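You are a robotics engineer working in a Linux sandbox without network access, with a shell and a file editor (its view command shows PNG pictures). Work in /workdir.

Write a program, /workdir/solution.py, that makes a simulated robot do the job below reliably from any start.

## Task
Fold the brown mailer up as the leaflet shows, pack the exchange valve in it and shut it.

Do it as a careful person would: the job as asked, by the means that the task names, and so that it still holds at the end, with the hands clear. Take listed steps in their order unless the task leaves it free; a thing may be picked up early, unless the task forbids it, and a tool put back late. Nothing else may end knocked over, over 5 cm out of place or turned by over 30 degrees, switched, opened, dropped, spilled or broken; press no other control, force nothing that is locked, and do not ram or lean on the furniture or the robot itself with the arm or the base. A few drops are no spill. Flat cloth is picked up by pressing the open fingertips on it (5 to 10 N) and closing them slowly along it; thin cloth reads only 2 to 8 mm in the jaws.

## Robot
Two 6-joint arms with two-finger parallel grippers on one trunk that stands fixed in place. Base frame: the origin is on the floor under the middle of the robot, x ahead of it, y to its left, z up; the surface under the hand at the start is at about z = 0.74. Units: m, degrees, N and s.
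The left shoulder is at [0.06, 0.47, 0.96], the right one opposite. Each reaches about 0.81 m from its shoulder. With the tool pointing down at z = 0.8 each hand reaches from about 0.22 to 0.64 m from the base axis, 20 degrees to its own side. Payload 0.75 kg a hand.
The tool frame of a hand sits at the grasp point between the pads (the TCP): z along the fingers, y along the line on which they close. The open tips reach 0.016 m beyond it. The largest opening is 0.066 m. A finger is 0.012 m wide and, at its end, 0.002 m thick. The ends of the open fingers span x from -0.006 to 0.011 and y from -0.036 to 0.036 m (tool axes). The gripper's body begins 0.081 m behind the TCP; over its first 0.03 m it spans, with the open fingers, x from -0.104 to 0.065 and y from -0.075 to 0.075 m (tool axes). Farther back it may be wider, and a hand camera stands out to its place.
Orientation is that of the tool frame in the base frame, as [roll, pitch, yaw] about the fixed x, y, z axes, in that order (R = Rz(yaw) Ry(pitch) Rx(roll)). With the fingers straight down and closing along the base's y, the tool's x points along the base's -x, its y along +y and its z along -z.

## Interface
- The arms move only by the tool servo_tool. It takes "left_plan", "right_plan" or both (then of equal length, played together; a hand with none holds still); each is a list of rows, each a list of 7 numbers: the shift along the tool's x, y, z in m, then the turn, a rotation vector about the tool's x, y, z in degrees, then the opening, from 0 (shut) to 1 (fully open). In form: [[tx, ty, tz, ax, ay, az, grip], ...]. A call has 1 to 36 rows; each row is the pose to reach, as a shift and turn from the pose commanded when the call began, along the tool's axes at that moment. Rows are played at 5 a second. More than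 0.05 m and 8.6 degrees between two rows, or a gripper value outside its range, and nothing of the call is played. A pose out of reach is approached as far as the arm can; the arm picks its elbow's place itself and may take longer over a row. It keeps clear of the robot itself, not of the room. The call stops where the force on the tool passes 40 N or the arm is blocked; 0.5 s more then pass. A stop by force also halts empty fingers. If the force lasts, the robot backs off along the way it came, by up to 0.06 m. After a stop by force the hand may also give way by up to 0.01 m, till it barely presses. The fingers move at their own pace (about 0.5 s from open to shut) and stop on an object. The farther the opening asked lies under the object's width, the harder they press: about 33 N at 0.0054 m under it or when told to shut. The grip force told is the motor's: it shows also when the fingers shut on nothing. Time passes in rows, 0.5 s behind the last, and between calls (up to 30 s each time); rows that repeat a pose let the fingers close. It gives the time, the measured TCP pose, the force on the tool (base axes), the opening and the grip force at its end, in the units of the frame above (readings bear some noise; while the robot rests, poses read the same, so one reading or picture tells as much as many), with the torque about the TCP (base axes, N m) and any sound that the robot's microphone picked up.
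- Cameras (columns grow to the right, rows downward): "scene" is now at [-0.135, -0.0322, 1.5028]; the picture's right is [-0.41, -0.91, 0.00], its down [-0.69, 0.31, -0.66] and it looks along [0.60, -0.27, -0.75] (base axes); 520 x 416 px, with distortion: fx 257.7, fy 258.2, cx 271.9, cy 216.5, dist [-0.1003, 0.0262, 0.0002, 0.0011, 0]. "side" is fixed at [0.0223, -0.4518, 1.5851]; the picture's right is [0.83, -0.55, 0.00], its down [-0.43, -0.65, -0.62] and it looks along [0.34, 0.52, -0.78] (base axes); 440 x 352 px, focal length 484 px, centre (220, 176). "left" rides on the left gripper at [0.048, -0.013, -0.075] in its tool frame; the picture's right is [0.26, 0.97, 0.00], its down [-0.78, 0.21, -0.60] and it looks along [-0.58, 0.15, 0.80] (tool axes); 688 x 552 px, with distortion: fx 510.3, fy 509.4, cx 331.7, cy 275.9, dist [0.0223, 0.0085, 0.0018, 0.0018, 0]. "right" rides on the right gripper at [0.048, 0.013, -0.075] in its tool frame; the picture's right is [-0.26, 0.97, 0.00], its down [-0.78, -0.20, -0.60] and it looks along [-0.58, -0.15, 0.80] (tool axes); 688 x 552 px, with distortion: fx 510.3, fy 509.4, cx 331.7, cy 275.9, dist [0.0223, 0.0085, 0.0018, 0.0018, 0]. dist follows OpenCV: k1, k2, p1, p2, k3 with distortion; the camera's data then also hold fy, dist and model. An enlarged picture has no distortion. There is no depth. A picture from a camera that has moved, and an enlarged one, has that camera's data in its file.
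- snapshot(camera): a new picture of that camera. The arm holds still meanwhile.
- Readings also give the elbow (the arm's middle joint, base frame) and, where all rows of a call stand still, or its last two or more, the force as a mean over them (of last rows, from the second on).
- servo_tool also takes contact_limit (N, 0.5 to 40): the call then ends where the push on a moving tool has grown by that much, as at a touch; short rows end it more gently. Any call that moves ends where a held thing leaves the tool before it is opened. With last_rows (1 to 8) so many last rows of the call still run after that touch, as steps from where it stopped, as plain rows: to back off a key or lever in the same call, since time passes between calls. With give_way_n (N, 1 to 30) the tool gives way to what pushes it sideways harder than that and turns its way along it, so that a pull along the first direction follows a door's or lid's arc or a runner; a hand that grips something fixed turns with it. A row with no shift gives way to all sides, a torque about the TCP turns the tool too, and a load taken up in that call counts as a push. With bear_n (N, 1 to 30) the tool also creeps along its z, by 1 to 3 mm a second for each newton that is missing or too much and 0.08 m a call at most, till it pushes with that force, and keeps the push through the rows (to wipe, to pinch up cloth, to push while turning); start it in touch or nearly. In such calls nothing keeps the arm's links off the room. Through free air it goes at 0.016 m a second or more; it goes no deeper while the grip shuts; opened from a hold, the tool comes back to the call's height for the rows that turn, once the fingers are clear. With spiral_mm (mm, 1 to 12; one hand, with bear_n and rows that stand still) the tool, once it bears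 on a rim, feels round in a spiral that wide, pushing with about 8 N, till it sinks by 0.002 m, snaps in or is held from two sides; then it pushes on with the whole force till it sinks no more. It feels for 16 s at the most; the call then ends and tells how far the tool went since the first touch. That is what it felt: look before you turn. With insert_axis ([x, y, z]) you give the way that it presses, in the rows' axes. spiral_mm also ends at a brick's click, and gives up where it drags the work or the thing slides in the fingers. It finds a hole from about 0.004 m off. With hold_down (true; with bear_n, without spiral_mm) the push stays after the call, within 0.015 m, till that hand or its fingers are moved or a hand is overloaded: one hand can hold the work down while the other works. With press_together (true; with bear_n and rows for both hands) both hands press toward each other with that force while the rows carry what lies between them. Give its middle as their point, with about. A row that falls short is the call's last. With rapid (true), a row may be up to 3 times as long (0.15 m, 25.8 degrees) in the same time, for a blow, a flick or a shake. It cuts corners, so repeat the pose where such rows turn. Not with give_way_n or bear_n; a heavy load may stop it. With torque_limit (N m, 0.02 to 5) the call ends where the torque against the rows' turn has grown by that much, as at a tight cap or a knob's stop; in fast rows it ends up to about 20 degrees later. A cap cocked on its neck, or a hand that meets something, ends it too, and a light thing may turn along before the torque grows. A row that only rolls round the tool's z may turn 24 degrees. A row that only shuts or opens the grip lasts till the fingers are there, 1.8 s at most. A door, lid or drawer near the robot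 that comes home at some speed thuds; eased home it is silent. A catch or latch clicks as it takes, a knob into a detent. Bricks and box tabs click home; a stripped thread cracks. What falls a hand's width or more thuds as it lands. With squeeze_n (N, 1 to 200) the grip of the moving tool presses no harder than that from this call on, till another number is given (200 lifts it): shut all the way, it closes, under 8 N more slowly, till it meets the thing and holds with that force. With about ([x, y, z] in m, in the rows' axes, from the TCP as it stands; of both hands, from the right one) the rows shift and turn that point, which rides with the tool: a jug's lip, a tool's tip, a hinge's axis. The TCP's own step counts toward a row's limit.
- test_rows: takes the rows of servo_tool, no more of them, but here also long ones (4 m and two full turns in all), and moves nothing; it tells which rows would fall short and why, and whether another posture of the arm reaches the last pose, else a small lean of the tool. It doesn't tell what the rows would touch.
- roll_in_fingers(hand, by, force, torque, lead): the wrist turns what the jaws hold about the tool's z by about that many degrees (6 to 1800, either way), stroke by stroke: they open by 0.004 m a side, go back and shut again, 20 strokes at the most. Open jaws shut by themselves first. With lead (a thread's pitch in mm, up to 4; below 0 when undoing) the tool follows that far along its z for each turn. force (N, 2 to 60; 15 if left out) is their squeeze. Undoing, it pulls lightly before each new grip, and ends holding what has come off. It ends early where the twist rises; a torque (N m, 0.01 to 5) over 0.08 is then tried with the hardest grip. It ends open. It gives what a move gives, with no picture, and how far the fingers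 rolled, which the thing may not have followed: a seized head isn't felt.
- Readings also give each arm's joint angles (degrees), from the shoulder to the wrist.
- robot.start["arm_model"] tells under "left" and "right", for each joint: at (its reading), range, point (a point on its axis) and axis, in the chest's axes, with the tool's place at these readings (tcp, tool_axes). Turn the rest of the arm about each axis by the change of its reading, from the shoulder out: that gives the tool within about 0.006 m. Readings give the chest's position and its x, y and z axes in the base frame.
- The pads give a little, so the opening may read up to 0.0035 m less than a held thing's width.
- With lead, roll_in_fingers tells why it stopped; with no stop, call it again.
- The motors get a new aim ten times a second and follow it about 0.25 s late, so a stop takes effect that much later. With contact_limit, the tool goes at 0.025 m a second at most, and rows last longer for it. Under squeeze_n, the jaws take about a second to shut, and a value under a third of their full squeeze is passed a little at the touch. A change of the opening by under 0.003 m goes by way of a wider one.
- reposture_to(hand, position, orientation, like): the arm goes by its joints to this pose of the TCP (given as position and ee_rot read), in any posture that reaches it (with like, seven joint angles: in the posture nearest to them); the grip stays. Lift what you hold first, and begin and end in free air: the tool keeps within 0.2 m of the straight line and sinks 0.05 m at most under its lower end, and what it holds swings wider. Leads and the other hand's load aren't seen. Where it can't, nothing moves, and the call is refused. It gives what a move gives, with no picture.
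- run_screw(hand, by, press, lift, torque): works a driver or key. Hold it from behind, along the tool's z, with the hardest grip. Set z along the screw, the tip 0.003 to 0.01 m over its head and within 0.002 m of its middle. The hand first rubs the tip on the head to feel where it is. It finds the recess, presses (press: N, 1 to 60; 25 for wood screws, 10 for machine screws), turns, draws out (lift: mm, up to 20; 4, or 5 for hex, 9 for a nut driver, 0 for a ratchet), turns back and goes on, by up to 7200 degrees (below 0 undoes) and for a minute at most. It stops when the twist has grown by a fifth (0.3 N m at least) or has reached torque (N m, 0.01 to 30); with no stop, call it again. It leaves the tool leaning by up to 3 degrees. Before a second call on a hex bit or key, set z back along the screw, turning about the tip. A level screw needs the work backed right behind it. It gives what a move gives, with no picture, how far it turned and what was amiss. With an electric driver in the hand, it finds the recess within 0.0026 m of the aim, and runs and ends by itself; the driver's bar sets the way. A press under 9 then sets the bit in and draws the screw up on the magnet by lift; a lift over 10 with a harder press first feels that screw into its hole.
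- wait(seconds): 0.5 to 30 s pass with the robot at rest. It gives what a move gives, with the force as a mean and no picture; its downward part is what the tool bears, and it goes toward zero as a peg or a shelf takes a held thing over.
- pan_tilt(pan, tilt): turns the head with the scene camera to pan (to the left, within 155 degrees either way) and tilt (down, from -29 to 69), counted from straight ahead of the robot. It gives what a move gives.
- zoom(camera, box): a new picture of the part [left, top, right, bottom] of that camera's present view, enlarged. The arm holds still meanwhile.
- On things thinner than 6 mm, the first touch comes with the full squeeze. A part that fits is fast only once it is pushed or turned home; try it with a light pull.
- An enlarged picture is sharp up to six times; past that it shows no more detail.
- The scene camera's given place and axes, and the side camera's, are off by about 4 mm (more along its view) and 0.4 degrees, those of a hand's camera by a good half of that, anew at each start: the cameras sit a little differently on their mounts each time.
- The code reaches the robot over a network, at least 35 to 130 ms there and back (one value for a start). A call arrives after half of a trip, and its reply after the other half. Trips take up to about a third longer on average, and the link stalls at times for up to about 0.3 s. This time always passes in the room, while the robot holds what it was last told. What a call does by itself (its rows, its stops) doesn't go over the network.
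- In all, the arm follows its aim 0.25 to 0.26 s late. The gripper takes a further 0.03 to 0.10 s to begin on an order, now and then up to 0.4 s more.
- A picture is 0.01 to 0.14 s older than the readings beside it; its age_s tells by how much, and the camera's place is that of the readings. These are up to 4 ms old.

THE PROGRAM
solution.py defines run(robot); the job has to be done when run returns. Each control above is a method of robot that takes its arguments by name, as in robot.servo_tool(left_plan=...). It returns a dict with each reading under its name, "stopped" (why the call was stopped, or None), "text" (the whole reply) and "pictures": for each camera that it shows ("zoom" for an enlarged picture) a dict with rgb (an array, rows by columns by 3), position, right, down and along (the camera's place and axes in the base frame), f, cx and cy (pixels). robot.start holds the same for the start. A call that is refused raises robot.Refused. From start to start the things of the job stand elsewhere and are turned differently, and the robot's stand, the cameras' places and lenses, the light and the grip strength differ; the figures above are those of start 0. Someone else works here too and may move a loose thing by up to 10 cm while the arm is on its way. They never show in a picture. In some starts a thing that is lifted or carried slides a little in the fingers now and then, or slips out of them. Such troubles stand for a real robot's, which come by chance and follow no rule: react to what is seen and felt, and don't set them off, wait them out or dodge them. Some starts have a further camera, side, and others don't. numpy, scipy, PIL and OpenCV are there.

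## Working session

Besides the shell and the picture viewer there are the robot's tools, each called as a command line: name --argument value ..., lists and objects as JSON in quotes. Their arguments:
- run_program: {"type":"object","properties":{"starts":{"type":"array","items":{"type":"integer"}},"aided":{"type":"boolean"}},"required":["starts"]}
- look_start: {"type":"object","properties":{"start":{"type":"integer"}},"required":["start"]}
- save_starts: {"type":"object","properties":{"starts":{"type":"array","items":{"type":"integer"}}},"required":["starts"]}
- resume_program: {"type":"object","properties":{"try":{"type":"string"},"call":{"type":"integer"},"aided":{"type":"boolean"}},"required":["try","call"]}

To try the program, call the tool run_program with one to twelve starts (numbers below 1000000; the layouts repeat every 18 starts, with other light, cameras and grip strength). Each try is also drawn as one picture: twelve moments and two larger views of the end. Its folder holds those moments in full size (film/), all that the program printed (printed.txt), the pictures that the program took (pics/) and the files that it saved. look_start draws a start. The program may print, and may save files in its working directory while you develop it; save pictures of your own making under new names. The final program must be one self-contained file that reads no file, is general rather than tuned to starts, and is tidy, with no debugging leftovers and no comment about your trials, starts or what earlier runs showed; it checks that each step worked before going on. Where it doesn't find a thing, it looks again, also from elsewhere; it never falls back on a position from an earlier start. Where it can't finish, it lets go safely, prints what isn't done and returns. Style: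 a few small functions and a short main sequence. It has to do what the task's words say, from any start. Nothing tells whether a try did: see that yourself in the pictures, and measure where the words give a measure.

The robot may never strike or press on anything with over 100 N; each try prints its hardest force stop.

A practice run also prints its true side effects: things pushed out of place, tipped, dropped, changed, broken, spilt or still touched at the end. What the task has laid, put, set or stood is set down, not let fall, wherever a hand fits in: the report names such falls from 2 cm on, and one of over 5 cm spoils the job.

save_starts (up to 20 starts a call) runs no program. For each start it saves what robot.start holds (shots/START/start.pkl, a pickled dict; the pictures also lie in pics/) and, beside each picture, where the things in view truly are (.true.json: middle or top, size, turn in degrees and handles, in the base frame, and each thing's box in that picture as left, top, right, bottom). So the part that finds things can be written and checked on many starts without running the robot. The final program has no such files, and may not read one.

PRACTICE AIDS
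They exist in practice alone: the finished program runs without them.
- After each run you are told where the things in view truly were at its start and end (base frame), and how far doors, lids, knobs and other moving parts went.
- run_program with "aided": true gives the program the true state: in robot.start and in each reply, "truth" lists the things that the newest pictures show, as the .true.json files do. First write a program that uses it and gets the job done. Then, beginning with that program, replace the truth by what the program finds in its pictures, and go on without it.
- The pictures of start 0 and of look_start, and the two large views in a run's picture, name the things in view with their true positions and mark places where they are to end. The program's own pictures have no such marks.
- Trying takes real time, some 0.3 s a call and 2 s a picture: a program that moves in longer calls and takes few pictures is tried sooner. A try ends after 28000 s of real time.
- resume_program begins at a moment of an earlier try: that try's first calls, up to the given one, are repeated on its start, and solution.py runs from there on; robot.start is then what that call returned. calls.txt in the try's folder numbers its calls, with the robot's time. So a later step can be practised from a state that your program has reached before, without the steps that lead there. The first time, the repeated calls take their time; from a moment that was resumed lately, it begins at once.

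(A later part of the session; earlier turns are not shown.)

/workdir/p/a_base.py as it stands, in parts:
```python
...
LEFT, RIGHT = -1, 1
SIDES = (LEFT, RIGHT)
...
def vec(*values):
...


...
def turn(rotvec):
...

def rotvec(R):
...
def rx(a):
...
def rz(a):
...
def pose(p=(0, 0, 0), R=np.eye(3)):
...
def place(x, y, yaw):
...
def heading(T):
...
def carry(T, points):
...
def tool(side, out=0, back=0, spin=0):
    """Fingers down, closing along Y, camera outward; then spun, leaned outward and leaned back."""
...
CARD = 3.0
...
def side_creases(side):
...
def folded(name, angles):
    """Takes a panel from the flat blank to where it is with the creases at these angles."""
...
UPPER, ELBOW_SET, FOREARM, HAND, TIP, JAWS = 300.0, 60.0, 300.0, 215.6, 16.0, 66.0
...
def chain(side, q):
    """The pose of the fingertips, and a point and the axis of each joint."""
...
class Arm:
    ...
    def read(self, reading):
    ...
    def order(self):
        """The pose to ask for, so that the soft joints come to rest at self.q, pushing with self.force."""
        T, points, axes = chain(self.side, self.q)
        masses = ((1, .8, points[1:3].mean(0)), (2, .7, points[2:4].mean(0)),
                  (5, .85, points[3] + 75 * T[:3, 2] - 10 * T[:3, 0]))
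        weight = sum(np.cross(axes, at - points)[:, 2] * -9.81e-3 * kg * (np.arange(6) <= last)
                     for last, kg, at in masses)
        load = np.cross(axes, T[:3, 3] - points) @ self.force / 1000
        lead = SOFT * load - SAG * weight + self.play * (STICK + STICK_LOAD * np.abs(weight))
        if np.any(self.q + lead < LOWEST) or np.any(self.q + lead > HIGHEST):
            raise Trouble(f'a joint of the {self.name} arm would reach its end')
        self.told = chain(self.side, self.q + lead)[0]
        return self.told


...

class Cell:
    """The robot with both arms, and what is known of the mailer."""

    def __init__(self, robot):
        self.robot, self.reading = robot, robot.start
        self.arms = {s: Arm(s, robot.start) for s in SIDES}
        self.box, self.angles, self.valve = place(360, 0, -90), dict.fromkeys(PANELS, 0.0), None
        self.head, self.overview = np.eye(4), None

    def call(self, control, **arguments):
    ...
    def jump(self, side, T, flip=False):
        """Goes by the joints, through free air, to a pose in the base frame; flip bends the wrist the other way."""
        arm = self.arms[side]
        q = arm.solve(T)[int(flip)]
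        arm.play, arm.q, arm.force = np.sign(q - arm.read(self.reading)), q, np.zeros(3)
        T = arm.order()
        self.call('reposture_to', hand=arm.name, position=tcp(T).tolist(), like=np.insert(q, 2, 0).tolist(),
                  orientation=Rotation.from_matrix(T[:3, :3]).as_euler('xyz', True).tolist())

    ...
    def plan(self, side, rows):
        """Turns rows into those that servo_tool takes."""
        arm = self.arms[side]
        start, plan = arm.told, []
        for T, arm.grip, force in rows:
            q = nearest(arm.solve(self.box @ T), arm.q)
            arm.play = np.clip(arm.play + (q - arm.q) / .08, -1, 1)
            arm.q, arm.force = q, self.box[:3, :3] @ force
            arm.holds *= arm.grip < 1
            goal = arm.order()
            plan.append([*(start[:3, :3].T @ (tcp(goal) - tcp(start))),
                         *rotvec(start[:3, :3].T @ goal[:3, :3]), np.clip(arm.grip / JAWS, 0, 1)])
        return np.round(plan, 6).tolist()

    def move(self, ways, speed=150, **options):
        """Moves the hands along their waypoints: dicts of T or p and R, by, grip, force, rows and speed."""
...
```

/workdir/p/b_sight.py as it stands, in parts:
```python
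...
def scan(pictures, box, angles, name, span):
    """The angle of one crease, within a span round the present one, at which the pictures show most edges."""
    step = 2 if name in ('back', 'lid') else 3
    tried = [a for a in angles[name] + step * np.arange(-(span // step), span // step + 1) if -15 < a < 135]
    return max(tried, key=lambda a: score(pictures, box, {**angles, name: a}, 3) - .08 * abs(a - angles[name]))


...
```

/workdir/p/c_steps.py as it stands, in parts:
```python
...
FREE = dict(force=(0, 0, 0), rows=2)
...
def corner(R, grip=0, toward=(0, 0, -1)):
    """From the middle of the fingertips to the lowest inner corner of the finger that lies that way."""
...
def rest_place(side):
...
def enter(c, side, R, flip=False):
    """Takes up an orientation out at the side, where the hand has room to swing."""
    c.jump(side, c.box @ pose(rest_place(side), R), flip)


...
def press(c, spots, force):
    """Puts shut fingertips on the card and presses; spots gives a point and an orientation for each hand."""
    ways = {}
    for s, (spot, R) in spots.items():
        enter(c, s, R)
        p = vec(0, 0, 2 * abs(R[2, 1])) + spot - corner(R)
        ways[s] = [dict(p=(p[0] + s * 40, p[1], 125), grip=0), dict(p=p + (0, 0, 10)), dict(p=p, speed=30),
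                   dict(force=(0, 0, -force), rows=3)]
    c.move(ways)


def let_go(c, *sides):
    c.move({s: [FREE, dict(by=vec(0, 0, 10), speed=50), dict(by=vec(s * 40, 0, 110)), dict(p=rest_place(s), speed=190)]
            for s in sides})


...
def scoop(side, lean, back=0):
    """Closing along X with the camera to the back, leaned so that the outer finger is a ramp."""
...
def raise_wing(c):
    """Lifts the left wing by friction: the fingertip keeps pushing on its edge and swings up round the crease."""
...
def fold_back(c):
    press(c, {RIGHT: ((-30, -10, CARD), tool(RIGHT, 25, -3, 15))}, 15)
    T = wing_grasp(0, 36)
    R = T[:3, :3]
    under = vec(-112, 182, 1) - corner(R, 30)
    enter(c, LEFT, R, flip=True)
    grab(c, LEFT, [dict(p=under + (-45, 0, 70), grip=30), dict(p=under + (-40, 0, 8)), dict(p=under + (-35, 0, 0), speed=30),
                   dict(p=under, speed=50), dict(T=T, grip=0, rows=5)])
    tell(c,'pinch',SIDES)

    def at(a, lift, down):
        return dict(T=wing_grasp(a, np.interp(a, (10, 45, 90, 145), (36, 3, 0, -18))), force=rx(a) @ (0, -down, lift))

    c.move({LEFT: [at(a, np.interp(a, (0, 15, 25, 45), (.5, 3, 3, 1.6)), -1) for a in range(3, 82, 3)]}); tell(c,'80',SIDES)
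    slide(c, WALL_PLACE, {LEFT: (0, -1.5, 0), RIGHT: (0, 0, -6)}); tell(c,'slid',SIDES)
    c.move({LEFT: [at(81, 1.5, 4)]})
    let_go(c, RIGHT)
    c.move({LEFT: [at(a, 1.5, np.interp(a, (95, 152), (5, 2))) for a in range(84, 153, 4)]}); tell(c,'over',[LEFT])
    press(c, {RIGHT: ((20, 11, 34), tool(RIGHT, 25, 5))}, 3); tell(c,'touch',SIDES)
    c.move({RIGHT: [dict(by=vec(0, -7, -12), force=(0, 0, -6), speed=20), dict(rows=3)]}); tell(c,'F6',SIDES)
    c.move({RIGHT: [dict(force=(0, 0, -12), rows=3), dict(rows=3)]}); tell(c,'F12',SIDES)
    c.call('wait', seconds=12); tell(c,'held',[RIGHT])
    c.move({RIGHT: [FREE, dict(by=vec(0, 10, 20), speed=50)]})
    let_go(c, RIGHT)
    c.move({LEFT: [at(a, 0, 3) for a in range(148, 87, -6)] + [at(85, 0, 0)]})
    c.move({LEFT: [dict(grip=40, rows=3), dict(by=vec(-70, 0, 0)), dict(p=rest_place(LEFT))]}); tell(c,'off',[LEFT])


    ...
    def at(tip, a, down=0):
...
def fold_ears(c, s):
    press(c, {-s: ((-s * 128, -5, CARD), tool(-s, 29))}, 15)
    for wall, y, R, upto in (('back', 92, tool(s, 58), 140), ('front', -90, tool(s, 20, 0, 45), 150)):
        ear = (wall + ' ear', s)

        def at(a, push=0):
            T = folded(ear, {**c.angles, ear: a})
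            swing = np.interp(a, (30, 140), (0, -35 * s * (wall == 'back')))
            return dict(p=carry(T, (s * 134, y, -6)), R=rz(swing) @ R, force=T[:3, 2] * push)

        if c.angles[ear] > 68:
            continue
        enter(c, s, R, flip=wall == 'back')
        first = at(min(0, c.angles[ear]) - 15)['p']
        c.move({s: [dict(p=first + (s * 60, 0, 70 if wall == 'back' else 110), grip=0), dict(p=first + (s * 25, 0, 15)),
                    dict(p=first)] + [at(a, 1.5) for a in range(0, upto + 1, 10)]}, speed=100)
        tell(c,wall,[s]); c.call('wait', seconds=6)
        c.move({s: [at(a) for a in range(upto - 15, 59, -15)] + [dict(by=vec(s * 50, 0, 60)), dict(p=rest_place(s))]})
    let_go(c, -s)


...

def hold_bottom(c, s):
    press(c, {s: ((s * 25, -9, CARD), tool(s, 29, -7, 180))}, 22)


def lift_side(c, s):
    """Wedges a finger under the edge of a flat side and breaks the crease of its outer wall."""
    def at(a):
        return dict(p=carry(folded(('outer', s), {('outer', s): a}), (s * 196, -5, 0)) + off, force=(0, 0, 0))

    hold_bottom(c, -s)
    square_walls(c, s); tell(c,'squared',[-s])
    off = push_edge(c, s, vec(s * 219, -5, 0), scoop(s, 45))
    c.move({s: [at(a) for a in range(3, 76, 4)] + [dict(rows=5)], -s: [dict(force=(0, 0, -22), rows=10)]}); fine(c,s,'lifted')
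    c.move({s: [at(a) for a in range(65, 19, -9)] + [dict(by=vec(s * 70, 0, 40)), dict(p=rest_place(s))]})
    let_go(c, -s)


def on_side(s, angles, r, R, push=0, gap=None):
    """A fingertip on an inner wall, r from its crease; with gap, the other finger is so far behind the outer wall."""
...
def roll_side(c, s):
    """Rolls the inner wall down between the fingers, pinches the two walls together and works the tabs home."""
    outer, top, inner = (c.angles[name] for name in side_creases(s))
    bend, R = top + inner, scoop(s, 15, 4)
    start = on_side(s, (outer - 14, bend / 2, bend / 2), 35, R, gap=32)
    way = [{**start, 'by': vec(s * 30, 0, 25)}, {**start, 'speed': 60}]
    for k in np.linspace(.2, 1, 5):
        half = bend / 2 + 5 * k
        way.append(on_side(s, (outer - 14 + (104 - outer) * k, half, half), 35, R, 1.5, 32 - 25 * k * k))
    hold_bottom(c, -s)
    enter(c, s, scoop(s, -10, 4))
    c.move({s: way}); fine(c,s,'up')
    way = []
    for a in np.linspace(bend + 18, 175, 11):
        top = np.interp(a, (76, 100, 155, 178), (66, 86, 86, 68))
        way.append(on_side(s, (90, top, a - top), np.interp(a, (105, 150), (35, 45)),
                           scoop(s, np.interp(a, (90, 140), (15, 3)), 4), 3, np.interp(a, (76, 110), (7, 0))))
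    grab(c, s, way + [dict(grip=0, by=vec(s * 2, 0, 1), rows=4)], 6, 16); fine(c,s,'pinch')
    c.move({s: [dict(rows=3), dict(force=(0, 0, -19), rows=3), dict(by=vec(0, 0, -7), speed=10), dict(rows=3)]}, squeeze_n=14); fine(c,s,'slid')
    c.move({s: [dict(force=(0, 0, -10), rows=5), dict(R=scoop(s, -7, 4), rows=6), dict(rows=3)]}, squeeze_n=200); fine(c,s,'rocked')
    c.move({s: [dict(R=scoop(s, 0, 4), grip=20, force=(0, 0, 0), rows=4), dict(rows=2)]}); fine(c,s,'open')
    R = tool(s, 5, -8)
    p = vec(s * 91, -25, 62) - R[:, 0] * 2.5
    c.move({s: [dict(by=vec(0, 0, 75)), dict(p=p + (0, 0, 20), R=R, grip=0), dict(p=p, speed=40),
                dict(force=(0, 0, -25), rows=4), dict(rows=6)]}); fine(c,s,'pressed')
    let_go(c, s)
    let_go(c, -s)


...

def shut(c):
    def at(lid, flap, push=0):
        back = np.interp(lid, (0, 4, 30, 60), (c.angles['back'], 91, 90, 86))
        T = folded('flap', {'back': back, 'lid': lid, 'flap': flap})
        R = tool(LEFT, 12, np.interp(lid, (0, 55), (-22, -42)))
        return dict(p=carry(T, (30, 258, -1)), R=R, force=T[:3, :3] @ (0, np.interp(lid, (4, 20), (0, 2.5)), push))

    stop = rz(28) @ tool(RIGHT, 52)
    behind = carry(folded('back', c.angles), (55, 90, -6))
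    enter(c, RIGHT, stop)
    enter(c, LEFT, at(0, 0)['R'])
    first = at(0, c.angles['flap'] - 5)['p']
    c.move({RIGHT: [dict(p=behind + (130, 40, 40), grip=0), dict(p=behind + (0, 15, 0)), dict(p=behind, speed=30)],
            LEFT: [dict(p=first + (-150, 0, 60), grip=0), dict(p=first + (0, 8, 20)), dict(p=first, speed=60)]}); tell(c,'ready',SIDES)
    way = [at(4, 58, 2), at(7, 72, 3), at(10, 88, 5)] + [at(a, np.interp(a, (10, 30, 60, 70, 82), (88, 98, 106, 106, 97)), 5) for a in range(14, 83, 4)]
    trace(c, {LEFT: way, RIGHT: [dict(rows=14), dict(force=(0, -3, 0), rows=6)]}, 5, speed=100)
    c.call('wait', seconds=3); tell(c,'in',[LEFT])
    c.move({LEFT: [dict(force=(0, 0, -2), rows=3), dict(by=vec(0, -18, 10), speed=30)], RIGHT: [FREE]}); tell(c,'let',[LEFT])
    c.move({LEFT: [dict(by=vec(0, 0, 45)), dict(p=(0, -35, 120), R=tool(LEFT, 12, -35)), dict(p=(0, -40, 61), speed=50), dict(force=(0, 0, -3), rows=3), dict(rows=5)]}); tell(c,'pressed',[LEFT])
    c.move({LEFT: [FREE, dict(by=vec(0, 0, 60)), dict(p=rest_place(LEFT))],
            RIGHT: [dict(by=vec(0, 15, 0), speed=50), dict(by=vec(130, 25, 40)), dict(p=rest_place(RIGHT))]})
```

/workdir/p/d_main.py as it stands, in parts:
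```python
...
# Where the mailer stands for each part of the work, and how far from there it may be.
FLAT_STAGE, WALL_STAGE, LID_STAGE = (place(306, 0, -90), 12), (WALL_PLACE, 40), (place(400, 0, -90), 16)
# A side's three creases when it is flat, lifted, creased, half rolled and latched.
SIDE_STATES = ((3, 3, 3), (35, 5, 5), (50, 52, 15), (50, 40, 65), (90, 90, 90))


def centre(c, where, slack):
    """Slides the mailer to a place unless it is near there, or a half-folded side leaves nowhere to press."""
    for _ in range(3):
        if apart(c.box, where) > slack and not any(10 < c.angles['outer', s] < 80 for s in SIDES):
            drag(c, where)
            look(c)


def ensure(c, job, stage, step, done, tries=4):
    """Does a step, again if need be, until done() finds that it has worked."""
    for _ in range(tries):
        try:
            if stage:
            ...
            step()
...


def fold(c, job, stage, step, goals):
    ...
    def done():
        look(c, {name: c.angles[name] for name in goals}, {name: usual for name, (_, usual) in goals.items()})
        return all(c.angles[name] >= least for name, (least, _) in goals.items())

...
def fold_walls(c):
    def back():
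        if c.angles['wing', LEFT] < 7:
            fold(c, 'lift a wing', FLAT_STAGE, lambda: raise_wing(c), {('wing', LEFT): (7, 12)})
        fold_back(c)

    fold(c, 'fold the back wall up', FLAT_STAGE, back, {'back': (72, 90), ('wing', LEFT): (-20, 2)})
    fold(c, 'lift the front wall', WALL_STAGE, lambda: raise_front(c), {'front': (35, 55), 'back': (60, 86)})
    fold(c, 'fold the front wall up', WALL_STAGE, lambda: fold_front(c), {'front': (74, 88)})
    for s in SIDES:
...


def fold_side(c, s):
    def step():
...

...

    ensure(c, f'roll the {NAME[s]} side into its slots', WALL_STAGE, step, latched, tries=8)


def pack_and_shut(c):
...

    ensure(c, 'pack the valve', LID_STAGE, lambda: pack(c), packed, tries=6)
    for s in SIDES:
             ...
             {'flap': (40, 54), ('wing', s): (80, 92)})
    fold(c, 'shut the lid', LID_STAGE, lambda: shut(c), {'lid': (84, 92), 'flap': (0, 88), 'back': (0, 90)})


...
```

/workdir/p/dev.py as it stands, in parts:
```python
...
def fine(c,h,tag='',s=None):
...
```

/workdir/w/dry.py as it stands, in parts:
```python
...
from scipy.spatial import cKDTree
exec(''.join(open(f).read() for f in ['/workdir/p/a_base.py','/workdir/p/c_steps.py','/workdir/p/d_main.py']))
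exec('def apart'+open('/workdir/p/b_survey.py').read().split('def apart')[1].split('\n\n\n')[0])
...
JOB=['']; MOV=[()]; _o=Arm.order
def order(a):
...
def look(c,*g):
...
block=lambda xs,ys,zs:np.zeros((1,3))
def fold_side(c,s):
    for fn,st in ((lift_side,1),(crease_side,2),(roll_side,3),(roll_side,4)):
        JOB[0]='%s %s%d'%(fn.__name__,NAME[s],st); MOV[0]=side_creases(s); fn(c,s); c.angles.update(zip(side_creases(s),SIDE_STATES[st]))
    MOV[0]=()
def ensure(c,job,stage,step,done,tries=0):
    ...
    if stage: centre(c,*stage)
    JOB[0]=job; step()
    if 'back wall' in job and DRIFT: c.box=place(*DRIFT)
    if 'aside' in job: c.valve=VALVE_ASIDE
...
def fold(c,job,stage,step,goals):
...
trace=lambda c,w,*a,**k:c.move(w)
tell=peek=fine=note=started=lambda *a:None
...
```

```bash
cd /workdir; cp -r p p_old4; python - <<'E'
import re
def sub(fn,a,b):
    s=open(fn).read(); assert s.count(a)==1,(fn,a,s.count(a)); open(fn,'w').write(s.replace(a,b))
A,S,M,B='p/a_base.py','p/c_steps.py','p/d_main.py','p/b_sight.py'
sub(A,"""        self.told = chain(self.side, self.q + lead)[0]
        return self.told
""","""        return chain(self.side, self.q + lead)[0]
""")
sub(A,"        T = arm.order()\n        self.call('reposture_to'","        T = arm.told = arm.order()\n        self.call('reposture_to'")
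sub(A,"            goal = arm.order()\n","            goal = arm.told = one_row(arm.told, arm.order())\n")
sub(A,"""class Cell:
""","""def one_row(T, goal):
    \"\"\"As much of the way from one pose to another as a row may go.\"\"\"
    shift, spin = goal[:3, 3] - T[:3, 3], rotvec(T[:3, :3].T @ goal[:3, :3])
    part = 1 / max(1, np.linalg.norm(shift) / 47, np.linalg.norm(spin) / 8.4)
    return pose(T[:3, 3] + part * shift, T[:3, :3] @ turn(part * spin))


class Cell:
""")
sub(S,"""    c.jump(side, c.box @ pose(rest_place(side), R), flip)
""","""    for detour in (tool(side, 25), tool(side, 50), None):
        try:
            return c.jump(side, c.box @ pose(rest_place(side), R), flip)
        except c.robot.Refused:
            if detour is None:
                raise
            c.jump(side, c.box @ pose(rest_place(side) + (0, 0, 30), detour))
""")
sub(S,"dict(p=(p[0] + s * 40, p[1], 125), grip=0)","dict(p=(p[0] + s * 40, p[1] - 30, 125), grip=0)")
sub(S,"dict(by=vec(s * 40, 0, 110)), dict(p=rest_place(s), speed=190)","dict(by=vec(s * 40, -25, 110)), dict(p=rest_place(s), speed=190)")
sub(S,"""    under = vec(-112, 182, 1) - corner(R, 30)
""","""    under = vec(-112, 182, 1) - corner(R, 56)
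""")
sub(S,"dict(p=under + (-45, 0, 70), grip=30)","dict(p=under + (-45, 0, 70), grip=56)")
sub(S,"dict(T=T, grip=0, rows=5)])","dict(T=T, grip=0, rows=7)])")
sub(S,"""def hold_bottom(c, s):
    press(c, {s: ((s * 25, -9, CARD), tool(s, 29, -7, 180))}, 22)


""","")
sub(S,"""def let_go(c, *sides):""","""def hold_bottom(c, s):
    press(c, {s: ((s * 18, -15, CARD), tool(s, 29, -7, 180))}, 22)


def let_go(c, *sides):""")
sub(S,"    press(c, {-s: ((-s * 128, -5, CARD), tool(-s, 29))}, 15)\n","    hold_bottom(c, -s)\n")
sub(S,"""        first = at(min(0, c.angles[ear]) - 15)['p']
""","""        first = at(-50 if wall == 'back' else -30)['p']
""")
sub(S,"[at(a, 1.5) for a in range(0, upto + 1, 10)]","[at(a, 1.5) for a in range(-20, upto + 1, 10)]")
s=open(S).read()
i=s.index("    start = on_side(s, (outer - 14, bend / 2"); j=s.index("    hold_bottom(c, -s)\n    enter(c, s, scoop(s, -10, 4))")
s=s[:i]+"""    start = on_side(s, (outer - 14, 52, bend - 52), 35, R, gap=JAWS)
    way = [{**start, 'by': vec(s * 30, 0, 25)}, {**start, 'speed': 60}]
    way += [on_side(s, (outer - 14 + (104 - outer) * k, 52 + 12 * k, bend - 52), 35, R, 1.5, JAWS) for k in np.linspace(.2, 1, 5)]
"""+s[j:]
s=s.replace("np.linspace(bend + 18, 175, 11)","np.linspace(bend + 20, 175, 12)").replace("np.interp(a, (76, 110), (7, 0))))","np.interp(a, (105, 130), (25, 0))))").replace("rows=4)], 6, 16); fine(c,s,'pinch')","rows=4)], 6, 21); fine(c,s,'pinch')")
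s=s[:s.index("def shut(c):")]+'''def on_lid(lid, flap, back=90):
    """A point on the outside of the tuck flap, and one on the lid near its front edge."""
    angles = {'back': back, 'lid': lid, 'flap': flap}
    return carry(folded('flap', angles), (30, 269, -1)), carry(folded('lid', angles), (30, 209, -1))


def fingers_at(point, finger, lean, grip, force=(0, 0, 0)):
    """The left hand, leaned to the front, with its front (-1) or its back (1) fingertip at a point."""
    R = tool(LEFT, 12, -lean)
    return dict(p=point - finger * R[:, 1] * grip / 2, R=R, grip=grip, force=force)


def tuck(c):
    """Leans the lid over by its flap, bends the flap in between the fingers and lowers it behind the front wall."""
    def led(lid, flap, push=0, pull=0, back=90):
        force = rx(back + lid + flap) @ (0, pull, push)
        return fingers_at(on_lid(lid, flap, back)[0], -1, np.interp(lid, (50, 80), (22, 45)),
                          np.interp(lid, (50, 58), (48, 0)), force)

    def forked(lid, flap):
        low, high = on_lid(lid, flap)
        _, y, z = high - low
        return fingers_at(low, -1, np.degrees(np.arctan2(z, y)), np.hypot(y, z), rx(90 + lid) @ (0, -2.5, 1.5))

    lid = c.angles['lid']
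    first = led(lid, c.angles['flap'] - 5, back=c.angles['back'])
    enter(c, LEFT, first['R'])
    c.move({LEFT: [{**first, 'p': (-130, first['p'][1], max(200, first['p'][2] + 60))}, {**first, 'by': vec(0, 0, 20)},
                   {**first, 'speed': 60}]}); tell(c,'ready',SIDES)
    way = [led(max(lid, a), flap, push) for a, flap, push in ((4, 60, 1.5), (8, 74, 2.5), (12, 84, 3.5))]
    way += [led(a, flap, 3.8, np.sign(48 - lid)) for a, flap in np.linspace((max(lid, 12), 84), (48, 95), 9)[1:]]
    trace(c, {LEFT: way + [forked(a, flap) for a, flap in np.linspace((48, 95), (56, 109), 5)[1:]],
            RIGHT: [dict(rows=6), dict(force=(0, -1.5, 0), rows=3)]}, 4, speed=100)
    c.move({LEFT: [forked(a, 109) for a in range(58, 71, 3)]}, speed=60); tell(c,'in',SIDES)
    c.move({LEFT: [fingers_at(on_lid(70, 90)[1], 1, 36, 44, (0, 0, -2)), fingers_at(on_lid(77, 90)[1], 1, 22, 48, (0, 0, -2))]},
           speed=50); tell(c,'let',SIDES)


def shut(c):
    """The right hand backs the box up; the left tucks the flap in, unless it is in already, and presses the lid home."""
    def pressing(lid, grip, force):
        return fingers_at(on_lid(lid, 90)[1], 1, 22, grip, (0, 0, -force))

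    behind = vec(55, 63.5, 35)
    enter(c, RIGHT, rz(28) @ tool(RIGHT, 52))
    c.move({RIGHT: [dict(p=behind + (130, 40, 40), grip=0), dict(p=behind + (0, 20, 0)), dict(p=behind, speed=30)]})
    if c.angles['lid'] > 60 and c.angles['flap'] > 80:
        enter(c, LEFT, tool(LEFT, 12, -22))
        c.move({LEFT: [{**pressing(35, 48, 0), 'by': vec(-100, 0, 30)}, pressing(45, 48, 0), pressing(60, 48, 0)]})
    else:
        tuck(c)
    c.move({LEFT: [pressing(83, 48, 2), pressing(91, 48, 4), {**pressing(91, 33, 5), 'rows': 4}], RIGHT: [FREE]}, speed=50); tell(c,'pressed',SIDES)
    c.call('wait', seconds=10); tell(c,'held',SIDES)
    c.move({LEFT: [{**pressing(90, 48, 0), 'rows': 4}, dict(by=vec(0, 0, 25), speed=40), dict(by=vec(0, 0, 50)), dict(p=rest_place(LEFT))],
            RIGHT: [dict(by=vec(0, 15, 0), speed=50), dict(by=vec(130, 25, 40)), dict(p=rest_place(RIGHT))]})
'''
open(S,'w').write(s)
sub(B,"if -15 < a < 135]","if -45 < a < 135]")
sub(M,"""        look(c, {name: c.angles[name] for name in goals}, {name: usual for name, (_, usual) in goals.items()})
""","""        before, usual = {name: c.angles[name] for name in goals}, {name: goals[name][1] for name in goals}
        partly = [{**usual, name: before[name]} for name in goals if usual[name] > before[name] + 30]
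        look(c, before, usual, *partly[:2 * (len(partly) > 1)])
""")
sub(M,"""        if c.angles['wing', LEFT] < 7:
            fold(c, 'lift a wing', FLAT_STAGE, lambda: raise_wing(c), {('wing', LEFT): (7, 12)})""","""        if c.angles['wing', LEFT] < 10:
            fold(c, 'lift a wing', FLAT_STAGE, lambda: raise_wing(c), {('wing', LEFT): (10, 26)})""")
sub(M,"{'back': (72, 90), ('wing', LEFT): (-20, 2)})","\n         {'back': (72, 88), ('wing', LEFT): (-90, 2), **{('back ear', s): (-90, -28) for s in SIDES}})")
sub(M,"{'front': (35, 55), 'back': (60, 86)})","\n         {'front': (35, 55), 'back': (60, 88), **{('back ear', s): (-90, -22) for s in SIDES}})")
sub(M,"{'front': (74, 88)})","\n         {'front': (74, 88), **{('front ear', s): (-90, -12) for s in SIDES}})")
sub(M,"tries=4):","tries=6):")
sub(M,"latched, tries=8)","latched, tries=11)")
sub(M,"    for _ in range(3):\n        if apart","    for _ in range(2):\n        if apart")
sub(M,"""    fold(c, 'shut the lid', LID_STAGE, lambda: shut(c), {'lid': (84, 92), 'flap': (0, 88), 'back': (0, 90)})
""","""    ensure(c, 'shut the lid', LID_STAGE, lambda: shut(c), closed)
""")
sub(M,"""    ensure(c, 'pack the valve'""","""    def closed():
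        c.call('wait', seconds=3)
        look(c, *({'back': 88, 'lid': lid, 'flap': flap} for lid, flap in LID_STATES))
        return c.angles['back'] + c.angles['lid'] > 172 and c.angles['flap'] > 78

    ensure(c, 'pack the valve'""")
sub(M,"""(90, 90, 90))
""","""(90, 90, 90))
# The lid and its flap: sprung back to various angles, partly tucked in, and shut.
LID_STATES = ((3, 55), (22, 57), (42, 58), (62, 58), (82, 58), (76, 98), (91, 89))
""")
E
cat >> w/dry.py <<'E'
E
python w/dry.py 13 ears wing shut roll lift_side crease 2>&1 | cut -c1-260
```

```text
TROUBLE ['shut the lid'] a place is out of the left arm's reach [array([ 51.,  44.,  38.,  -9.,  74., -40.]), array([  29.,   60.,   59.,   56.,   72., -114.])]
lift a wing 1 N q1<53 q3 32..47 q4 26..44 q5 -105..-76 step 9 
lift a wing -1 F q1<51 q3 -164..-162 q4 -70..-56 q5 19..27 step 9 
fold the left ears in 1 N q1<44 q3 26..34 q4 25..54 q5 84..115 step 5 
fold the left ears in -1 F q1<51 q3 -116..-22 q4 -70..-30 q5 12..58 step 10 
fold the left ears in -1 N q1<37 q3 21..29 q4 29..63 q5 -126..-105 step 3 Lwing 8@[-96,-20,34] front 5@[-65,-34,33]
fold the right ears in -1 N q1<44 q3 26..34 q4 25..54 q5 84..115 step 5 
fold the right ears in 1 F q1<52 q3 -116..-24 q4 -70..-30 q5 13..58 step 11 valve 11@[129,84,31]
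fold the right ears in 1 N q1<36 q3 21..30 q4 28..63 q5 -126..-104 step 3 
lift_side left1 1 N q1<44 q3 26..34 q4 25..54 q5 84..115 step 5 
lift_side left1 -1 N q1<41 q3 36..67 q4 25..62 q5 -104..-80 step 7 Lwing 0@[-118,80,125] Lfront ear 1@[-80,-75,42] front 8@[-80,-80,42]
lift_side left1 -1 F q1<35 q3 -128..-102 q4 -64..-42 q5 -48..-17 step 5 
crease_side left2 1 N q1<44 q3 26..34 q4 25..54 q5 84..115 step 5 
crease_side left2 -1 F q1<34 q3 -123..-94 q4 -66..-39 q5 -49..-26 step 5 
roll_side left3 1 N q1<44 q3 26..34 q4 25..54 q5 84..115 step 5 
roll_side left3 -1 N q1<49 q3 -6..19 q4 47..82 q5 -160..-38 step 7 hand 10@[-95,-32,11]
roll_side left4 1 N q1<44 q3 26..34 q4 25..54 q5 84..115 step 5 
roll_side left4 -1 N q1<49 q3 -6..19 q4 47..82 q5 -158..-38 step 7 hand 10@[-95,-32,11]
lift_side right1 -1 N q1<44 q3 26..34 q4 25..54 q5 84..115 step 5 
lift_side right1 1 N q1<41 q3 36..67 q4 25..62 q5 -104..-80 step 7 Rwing 0@[118,69,125] Rfront ear 1@[80,-70,42] front 7@[80,-61,42]
lift_side right1 1 F q1<35 q3 -128..-102 q4 -64..-42 q5 -48..-17 step 5 
crease_side right2 -1 N q1<44 q3 26..34 q4 25..54 q5 84..115 step 5 
crease_side right2 1 F q1<34 q3 -123..-94 q4 -66..-39 q5 -49..-26 step 5 
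roll_side right3 -1 N q1<44 q3 26..34 q4 25..54 q5 84..115 step 5 
roll_side right3 1 N q1<49 q3 -6..19 q4 47..82 q5 -160..-38 step 7 hand 10@[95,-32,11]
roll_side right4 -1 N q1<44 q3 26..34 q4 25..54 q5 84..115 step 5 
roll_side right4 1 N q1<49 q3 -6..19 q4 47..82 q5 -158..-38 step 7 hand 10@[95,-32,11]
fold the tuck flap and the 1 F q1<45 q3 -118..100 q4 -84..-31 q5 -81..89 step 15 lid 1@[55,67,126]
fold the tuck flap and the -1 F q1<45 q3 -102..100 q4 -84..-32 q5 -56..51 step 15 lid 1@[-55,67,126] flap 1@[-52,67,187] Lwing 3@[-52,67,187]
shut the lid 1 N q1<64 q3 46..56 q4 71..87 q5 -128..-110 step 7 back 0@[55,68,35] lid 0@[55,73,35] Router 3@[55,64,35] Rwing 0@[55,68,35] flap 0@[55,73,35] Rback ear 0@[55,64,35] Rtop 6@[55,64,35] Rinner 6@[55,64,35]
shut the lid -1 N q1<44 q3 -9..0 q4 39..74 q5 -63..-40 step 11 
```

```bash
cd /workdir; grep -n "def tuck" -A30 p/c_steps.py | head -50; cat w/clear.py | head -40
```

```text
420:def tuck(c):
421-    """Leans the lid over by its flap, bends the flap in between the fingers and lowers it behind the front wall."""
422-    def led(lid, flap, push=0, pull=0, back=90):
423-        force = rx(back + lid + flap) @ (0, pull, push)
424-        return fingers_at(on_lid(lid, flap, back)[0], -1, np.interp(lid, (50, 80), (22, 45)),
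425-                          np.interp(lid, (50, 58), (48, 0)), force)
426-
427-    def forked(lid, flap):
428-        low, high = on_lid(lid, flap)
429-        _, y, z = high - low
430-        return fingers_at(low, -1, np.degrees(np.arctan2(z, y)), np.hypot(y, z), rx(90 + lid) @ (0, -2.5, 1.5))
431-
432-    lid = c.angles['lid']
433-    first = led(lid, c.angles['flap'] - 5, back=c.angles['back'])
434-    enter(c, LEFT, first['R'])
435-    c.move({LEFT: [{**first, 'p': (-130, first['p'][1], max(200, first['p'][2] + 60))}, {**first, 'by': vec(0, 0, 20)},
436-                   {**first, 'speed': 60}]}); tell(c,'ready',SIDES)
437-    way = [led(max(lid, a), flap, push) for a, flap, push in ((4, 60, 1.5), (8, 74, 2.5), (12, 84, 3.5))]
438-    way += [led(a, flap, 3.8, np.sign(48 - lid)) for a, flap in np.linspace((max(lid, 12), 84), (48, 95), 9)[1:]]
439-    trace(c, {LEFT: way + [forked(a, flap) for a, flap in np.linspace((48, 95), (56, 109), 5)[1:]],
440-            RIGHT: [dict(rows=6), dict(force=(0, -1.5, 0), rows=3)]}, 4, speed=100)
441-    c.move({LEFT: [forked(a, 109) for a in range(58, 71, 3)]}, speed=60); tell(c,'in',SIDES)
442-    c.move({LEFT: [fingers_at(on_lid(70, 90)[1], 1, 36, 44, (0, 0, -2)), fingers_at(on_lid(77, 90)[1], 1, 22, 48, (0, 0, -2))]},
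443-           speed=50); tell(c,'let',SIDES)
444-
445-
446-def shut(c):
447-    """The right hand backs the box up; the left tucks the flap in, unless it is in already, and presses the lid home."""
448-    def pressing(lid, grip, force):
449-        return fingers_at(on_lid(lid, 90)[1], 1, 22, grip, (0, 0, -force))
450-
import sys; sys.path.insert(0,'/workdir/p')
from a_base import *
from scipy.spatial import cKDTree
def blk(x0,x1,y0,y1,d0,d1,s=5):
    g=np.stack(np.meshgrid(*[np.linspace(a,b,max(2,int(abs(b-a)/s)+1)) for a,b in((x0,x1),(y0,y1),(-d0,-d1))]),-1).reshape(-1,3); return g
def gripper(side,g):
    fing=np.vstack([blk(max(-28,-3.5-.36*d),min(28,8.5+.29*d),s*(g/2+min(7,.105*d)),s*(g/2+min(28,2+.4*d)),d,d,4) for d in range(30,91,4) for s in(1,-1)])
    tip=np.vstack([blk(-3.5-.36*d,8.5+.29*d,s*(g/2+.105*d),s*(g/2+2+.4*d),d,d,3) for d in range(0,30,3) for s in(1,-1)])
    return dict(tip=tip,fing=fing,rail=blk(-18,29,-75,75,90,116),cam=blk(29,62,13*side-11,13*side+11,87,107),mount=blk(-115,-38,-21,21,110,155),wrist=blk(-38,25,-26,26,116,235,8))
def cloud(side,T,g,box):
    P={k:carry(T,v) for k,v in gripper(side,g).items()}
    q=joints_for(side,box@T)[0]; pts=carry(np.linalg.inv(box),chain(side,q)[1])
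    ax=np.linspace(pts[2],pts[3],30); P['arm']=np.vstack([ax+d*25*e for e in np.eye(3) for d in(1,-1)])
    return P,q
def pdist(P,name,ang):
    L=carry(np.linalg.inv(folded(name,ang)),P); o=PANELS[name][3]; a=o; b=np.roll(o,-1,0); p=L[:,None,:2]
    t=np.clip(((p-a)*(b-a)).sum(-1)/((b-a)**2).sum(-1),0,1); d=np.linalg.norm(p-a-t[...,None]*(b-a),axis=-1).min(1)
    ins=(((a[:,1]>p[...,1])!=(b[:,1]>p[...,1]))&(p[...,0]<(b[:,0]-a[:,0])*(p[...,1]-a[:,1])/(b[:,1]-a[:,1]+1e-9)+a[:,0])).sum(1)%2
    return np.hypot(np.where(ins,0,d),np.maximum(abs(L[:,2]-1.5)-1.5,0)).min()
def report(tag,ang,hands,box=place(375,20,-90),lim=14,leaf=None,quiet=False):
    out=[]; C={}; qs=''
    for s,(T,g) in hands.items():
        try: C[s],q=cloud(s,T,g,box)
        except Trouble: out.append('%s UNREACHABLE'%NAME[s]); continue
        qs+=' q%s%s'%(NAME[s][0],np.round(q).astype(int).tolist())
        for k,P in C[s].items():
            W=carry(box,P); D={}
            if k not in('tip',): D['table']=P[:,2].min()
            D['slab']=np.hypot(np.maximum(W[:,0]-176,0),np.maximum(W[:,2]-835,0)).min()
            if leaf: D['leaf']=((leaf-W[:,0])*.94+(W[:,2]-740)*.34).min()
            if k!='tip':
                for n in PANELS:
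                    if abs(folded(n,ang)-np.eye(4)).max()>.01: D[n if isinstance(n,str) else NAME[n[1]][0].upper()+n[0]]=pdist(P,n,ang)
            out+=['%s.%s-%s %d'%(NAME[s][0],k,n,d) for n,d in D.items() if d<(lim if k!='fing' else min(lim,6))]
    if len(C)==2:
        t={k:cKDTree(v) for k,v in C[RIGHT].items()}
        d=min((t[b].query(P)[0].min(),a,b) for a,P in C[LEFT].items() for b in t)
        if d[0]<45: out.append('HANDS %d %s-%s'%d)
    print(tag,'' if quiet else qs,'|',', '.join(out))
```

```bash
cd /workdir; python - <<'E'
def sub(fn,a,b):
    s=open(fn).read(); assert s.count(a)==1,(fn,a,s.count(a)); open(fn,'w').write(s.replace(a,b))
S,M='p/c_steps.py','p/d_main.py'
sub(S,"(30, 269, -1)), carry(folded('lid', angles), (30, 209, -1))","(10, 269, -1)), carry(folded('lid', angles), (10, 209, -1))")
sub(S,"    behind = vec(55, 63.5, 35)\n","")
sub(S,"[dict(p=behind + (130, 40, 40), grip=0), dict(p=behind + (0, 20, 0)), dict(p=behind, speed=30)]","[dict(p=BACKSTOP + (130, 40, 40), grip=0), dict(p=BACKSTOP + (0, 17, 0))]")
sub(S,"RIGHT: [dict(rows=6), dict(force=(0, -1.5, 0), rows=3)]","RIGHT: [dict(rows=7), dict(p=BACKSTOP, rows=4), dict(force=(0, -1.5, 0), rows=2)]")
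sub(S,"def on_lid(","BACKSTOP = vec(55, 65.3, 45)\n\n\ndef on_lid(")
sub(M,"(place(400, 0, -90), 16)","(place(390, 0, -90), 24)")
D='w/dry.py'
sub(D,"    JOB[0]=job; step()\n","    if 'shut' in job or 'wing' in job and 'flap' in job or 'pack' in job:\n        c.angles['back']=86\n        if os.environ.get('LID'): c.box=place(*eval(os.environ['LID']))\n    if 'shut' in job and os.environ.get('ST'): c.angles.update(zip(('lid','flap'),eval(os.environ['ST'])))\n    JOB[0]=job; step()\n")
sub(D,"def fold_side(c,s):\n","def fold_side(c,s):\n    if os.environ.get('LID'):\n        c.angles.update(zip(side_creases(s),SIDE_STATES[4])); return\n")
sub(D,"if 'back wall' in job and DRIFT","if 'shut' in job: return\n    if 'back wall' in job and DRIFT")
E
for L in "(390,0,-90)" "(412,-10,-90)" "(368,0,-90)" "(395,12,-84)" "(395,-12,-96)"; do echo $L; LID=$L python w/dry.py 13 shut flap pack 2>&1 | sed -E 's/ (R|L)?(back ear|top|inner|outer|lid|flap|wing|back|front|front ear) [0-9]+@[^ ]*//g'| cut -c1-200 & wait; done
```

```text
(390,0,-90)
centre pack the valve -1 N q1<29 q3 27..40 q4 27..57 q5 -94..-66 step 6 
centre pack the valve 1 N q1<29 q3 27..40 q4 27..57 q5 -94..-66 step 6 
pack the valve 1 N q1<54 q3 -18..-5 q4 25..66 q5 -66..-23 step 9 leaflet 4@[290,188,12]
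fold the tuck flap and the 1 F q1<44 q3 -116..97 q4 -83..-31 q5 -87..82 step 14
fold the tuck flap and the -1 F q1<44 q3 -102..97 q4 -83..-33 q5 -51..44 step 14
shut the lid 1 N q1<60 q3 46..56 q4 70..86 q5 -128..-111 step 7
shut the lid -1 N q1<40 q3 -78..0 q4 36..70 q5 -62..37 step 10
(412,-10,-90)
centre pack the valve -1 N q1<29 q3 27..40 q4 27..57 q5 -94..-66 step 6 
centre pack the valve 1 N q1<29 q3 27..40 q4 27..57 q5 -94..-66 step 6 
pack the valve 1 N q1<54 q3 -16..-5 q4 25..66 q5 -66..-25 step 9 leaflet 4@[280,166,12]
centre fold the tuck flap  -1 N q1<29 q3 27..40 q4 27..55 q5 -94..-66 step 6 
centre fold the tuck flap  1 N q1<27 q3 27..40 q4 27..57 q5 -96..-66 step 6 
fold the tuck flap and the 1 F q1<44 q3 -118..96 q4 -85..-32 q5 -85..83 step 14
fold the tuck flap and the -1 F q1<47 q3 -100..97 q4 -83..-32 q5 -54..48 step 14
centre shut the lid -1 N q1<29 q3 27..40 q4 27..55 q5 -94..-66 step 6 
centre shut the lid 1 N q1<27 q3 27..40 q4 27..57 q5 -96..-66 step 6 
shut the lid 1 N q1<64 q3 45..54 q4 74..89 q5 -128..-109 step 8
shut the lid -1 N q1<49 q3 -76..0 q4 37..77 q5 -63..33 step 14
(368,0,-90)
centre pack the valve -1 N q1<29 q3 27..40 q4 27..57 q5 -94..-66 step 6 
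centre pack the valve 1 N q1<29 q3 27..40 q4 27..57 q5 -94..-66 step 6 
pack the valve 1 N q1<51 q3 -20..-5 q4 23..64 q5 -66..-20 step 9 leaflet 4@[290,210,12]
fold the tuck flap and the 1 F q1<43 q3 -116..99 q4 -83..-30 q5 -89..80 step 14
fold the tuck flap and the -1 F q1<43 q3 -102..99 q4 -83..-33 q5 -49..40 step 14
shut the lid 1 N q1<56 q3 46..58 q4 67..85 q5 -130..-115 step 6
shut the lid -1 N q1<38 q3 -77..-1 q4 36..68 q5 -58..39 step 10 slab 14@[10,-39,77]
(395,12,-84)
TROUBLE ['shut the lid'] a joint of the right arm would reach its end [array([ 14.,  -3., 120.,  33.,  57., -97.]), array([  30.,   73.,   31.,   52.,   85., -104.])]
centre pack the valve -1 N q1<29 q3 27..40 q4 27..57 q5 -94..-66 step 6 
centre pack the valve 1 N q1<29 q3 27..40 q4 27..57 q5 -94..-66 step 6 
pack the valve 1 N q1<56 q3 -13..-5 q4 27..66 q5 -66..-29 step 9 leaflet 4@[320,151,12]
centre fold the tuck flap  -1 N q1<26 q3 28..41 q4 24..57 q5 -97..-70 step 6
centre fold the tuck flap  1 N q1<28 q3 25..39 q4 25..58 q5 -95..-62 step 6 
fold the tuck flap and the 1 F q1<47 q3 -119..93 q4 -87..-35 q5 -81..85 step 14
fold the tuck flap and the -1 F q1<45 q3 -98..101 q4 -81..-31 q5 -51..38 step 14
centre shut the lid -1 N q1<26 q3 28..41 q4 24..57 q5 -97..-70 step 6
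centre shut the lid 1 N q1<28 q3 25..39 q4 25..58 q5 -95..-62 step 6 
shut the lid 1 N q1<73 q3 44..52 q4 84..92 q5 -127..-103 step 10 
(395,-12,-96)
centre pack the valve -1 N q1<29 q3 27..40 q4 27..57 q5 -94..-66 step 6 
centre pack the valve 1 N q1<29 q3 27..40 q4 27..57 q5 -94..-66 step 6 
pack the valve 1 N q1<53 q3 -22..-5 q4 24..67 q5 -67..-17 step 9 leaflet 4@[257,212,12]
centre fold the tuck flap  -1 N q1<28 q3 25..39 q4 25..58 q5 -95..-62 step 6 
centre fold the tuck flap  1 N q1<26 q3 28..41 q4 24..57 q5 -97..-70 step 6 
fold the tuck flap and the 1 F q1<45 q3 -113..101 q4 -81..-27 q5 -91..81 step 14
fold the tuck flap and the -1 F q1<47 q3 -104..93 q4 -87..-36 q5 -51..51 step 14
centre shut the lid -1 N q1<28 q3 25..39 q4 25..58 q5 -95..-62 step 6 
centre shut the lid 1 N q1<26 q3 28..41 q4 24..57 q5 -97..-70 step 6
shut the lid 1 N q1<55 q3 48..60 q4 64..82 q5 -129..-115 step 6
shut the lid -1 N q1<45 q3 -83..5 q4 33..73 q5 -75..37 step 12
```

```bash
cd /workdir; python - <<'E'
def sub(fn,a,b):
    s=open(fn).read(); assert s.count(a)==1,(fn,a,s.count(a)); open(fn,'w').write(s.replace(a,b))
S,M='p/c_steps.py','p/d_main.py'
sub(M,"(place(390, 0, -90), 24)","(place(392, -3, -92), 22)")
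sub(S,"enter(c, RIGHT, rz(28) @ tool(RIGHT, 52))","enter(c, RIGHT, rz(min(28, -63 - heading(c.box))) @ tool(RIGHT, 52))")
sub(S,"BACKSTOP + (130, 40, 40)","BACKSTOP + (130, 30, 40)")
sub(S,"dict(by=vec(130, 25, 40))","dict(by=vec(130, 15, 40))")
E
cat w/v13.py; sed -n 1,25p w/v12.py; cat w/lib3.py
for L in "(400,10,-87)" "(412,0,-92)"; do LID=$L python w/dry.py 13 shut 2>&1 | cut -c1-90 | grep -v centre & done; wait
```

```text
from v12 import *
SH=lambda k:k if isinstance(k,str) else 'LR'[k[1]>0]+''.join(w[0] for w in k[0].split())
for d in sorted(sum([glob.glob('/workdir/runs/%s_start*'%r) for r in sys.argv[1:]],[])):
    Z=dict(zooms(d))
    for L in looks(d):
        ks=[k for g in L['guesses'] for k in g if k[0]=='outer']
        if not ks or L['n'] not in Z: continue
        s=ks[0][1]; p=Picture(load(Z[L['n']]),L['head']); box,ang=L['before']; t=time.process_time()
        G=[dict(zip(side_creases(s),g)) for g in ([ang[k] for k in side_creases(s)],(3,3,3),(35,5,5),(50,52,15),(50,40,65),(90,90,90))]
        for g in G: g.update({k:ang[k] for k in ('front','back',('front ear',s),('back ear',s))})
        b,a=track([p],box,ang,G); T=L['true'][1]
        print(d[-11:],L['n'],'true',[round(T[k]) for k in side_creases(s)],'got',[round(a[k]) for k in side_creases(s)],np.round(xyyaw(np.linalg.inv(b)@L['W']@place(*L['true'][0])),1),'q%.2f'%agreement([p],[(p.pose,b,a)]),' '.join('%s%+d'%(SH(k),a[k]-T[k]) for k in T if abs(a[k]-T[k])>6 and k not in side_creases(s)),'t%.1f'%(time.process_time()-t))
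from lib3 import *
import re,json,os
def zooms(d):
    calls=[int(l.split()[0]) for l in open(d+'/calls.txt') if l.split()[-1]=='zoom']
    return list(zip(calls,sorted(glob.glob(d+'/pics/*_zoom.png'))))
def looks(d):
    o=open(d+'/looks.pkl','rb'); out=[]
    try:
        while 1: out.append(pickle.load(o))
    except EOFError: return out
def truth0(k):
    T={}
    for fn in glob.glob(f'/workdir/shots/{k%18}/pics/*.true.json'):
        j=json.load(open(fn)); j=j if isinstance(j,list) else j.get('things',j); T.update({t['name']:t for t in j})
    return T
if __name__=='__main__':
  for d in sorted(glob.glob('/workdir/runs/%s_start*'%sys.argv[1])):
    k=int(d.split('start')[1]); v=truth0(k)['exchange valve']; ev=[(0,v['centre'],v['yaw'])]
    for m in re.finditer(r'\[(\d+) \w+ exchange valve moved .*?>(\[.*?\]) yaw (\S+)',open(d+'/log.txt').read()): ev.append((int(m[1]),eval(m[2]),float(m[3])))
    L=looks(d)[0]; out=[]; f0=load(zooms(d)[0][1])['f']
    for n,fn in zooms(d):
        D=load(fn)
        if abs(D['f']-f0)>1 or (n>80 and n<270): continue
        t=time.process_time(); w,q=search_valve(Picture(D,L['head'])); _,c,y=[e for e in ev if e[0]<=n][-1]
        e=xyyaw(np.linalg.inv(L['W'])@w)-(1000*c[0],1000*c[1],y); e[2]=(e[2]+90)%180-90
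import sys,glob,time,pickle; sys.path.insert(0,'/workdir/w')
exec(''.join(open(f).read() for f in ['/workdir/p/a_base.py']+sorted(glob.glob('/workdir/p/b_*.py'))))
from data import *; from vis import sheet,load
np.set_printoptions(linewidth=200,suppress=True,precision=2)
def xyyaw(T): return vec(T[0,3],T[1,3],np.degrees(np.arctan2(T[1,0],T[0,0])))
def draw(p,view,z=1):
    im=cv2.resize(np.clip(np.dstack([p.layers[...,0],p.layers[...,:2].mean(2),p.layers[...,1]])*180,0,255).astype(np.uint8),None,fx=z,fy=z,interpolation=cv2.INTER_CUBIC); o=Outline(p,*view)
    for u,s in zip(o.at,o.support()): cv2.circle(im,tuple(np.round(((u+.5)*z-.5)*16).astype(int)),20,(0,255,0) if s>0 else (255,0,0) if s<0 else (0,0,255),-1,cv2.LINE_AA,4)
    return im
shut the lid 1 N q1<63 q3 47..56 q4 71..86 q5 -127..-108 step 7 lid 0@[55,70,45] Rwing 0@[
shut the lid -1 N q1<45 q3 -80..3 q4 35..74 q5 -70..36 step 12 flap 1@[10,11,173]
shut the lid 1 N q1<64 q3 47..55 q4 71..87 q5 -126..-107 step 7 lid 0@[55,74,45] Rwing 0@[
shut the lid -1 N q1<39 q3 -76..-2 q4 37..70 q5 -58..37 step 10 flap 1@[10,11,173]
```

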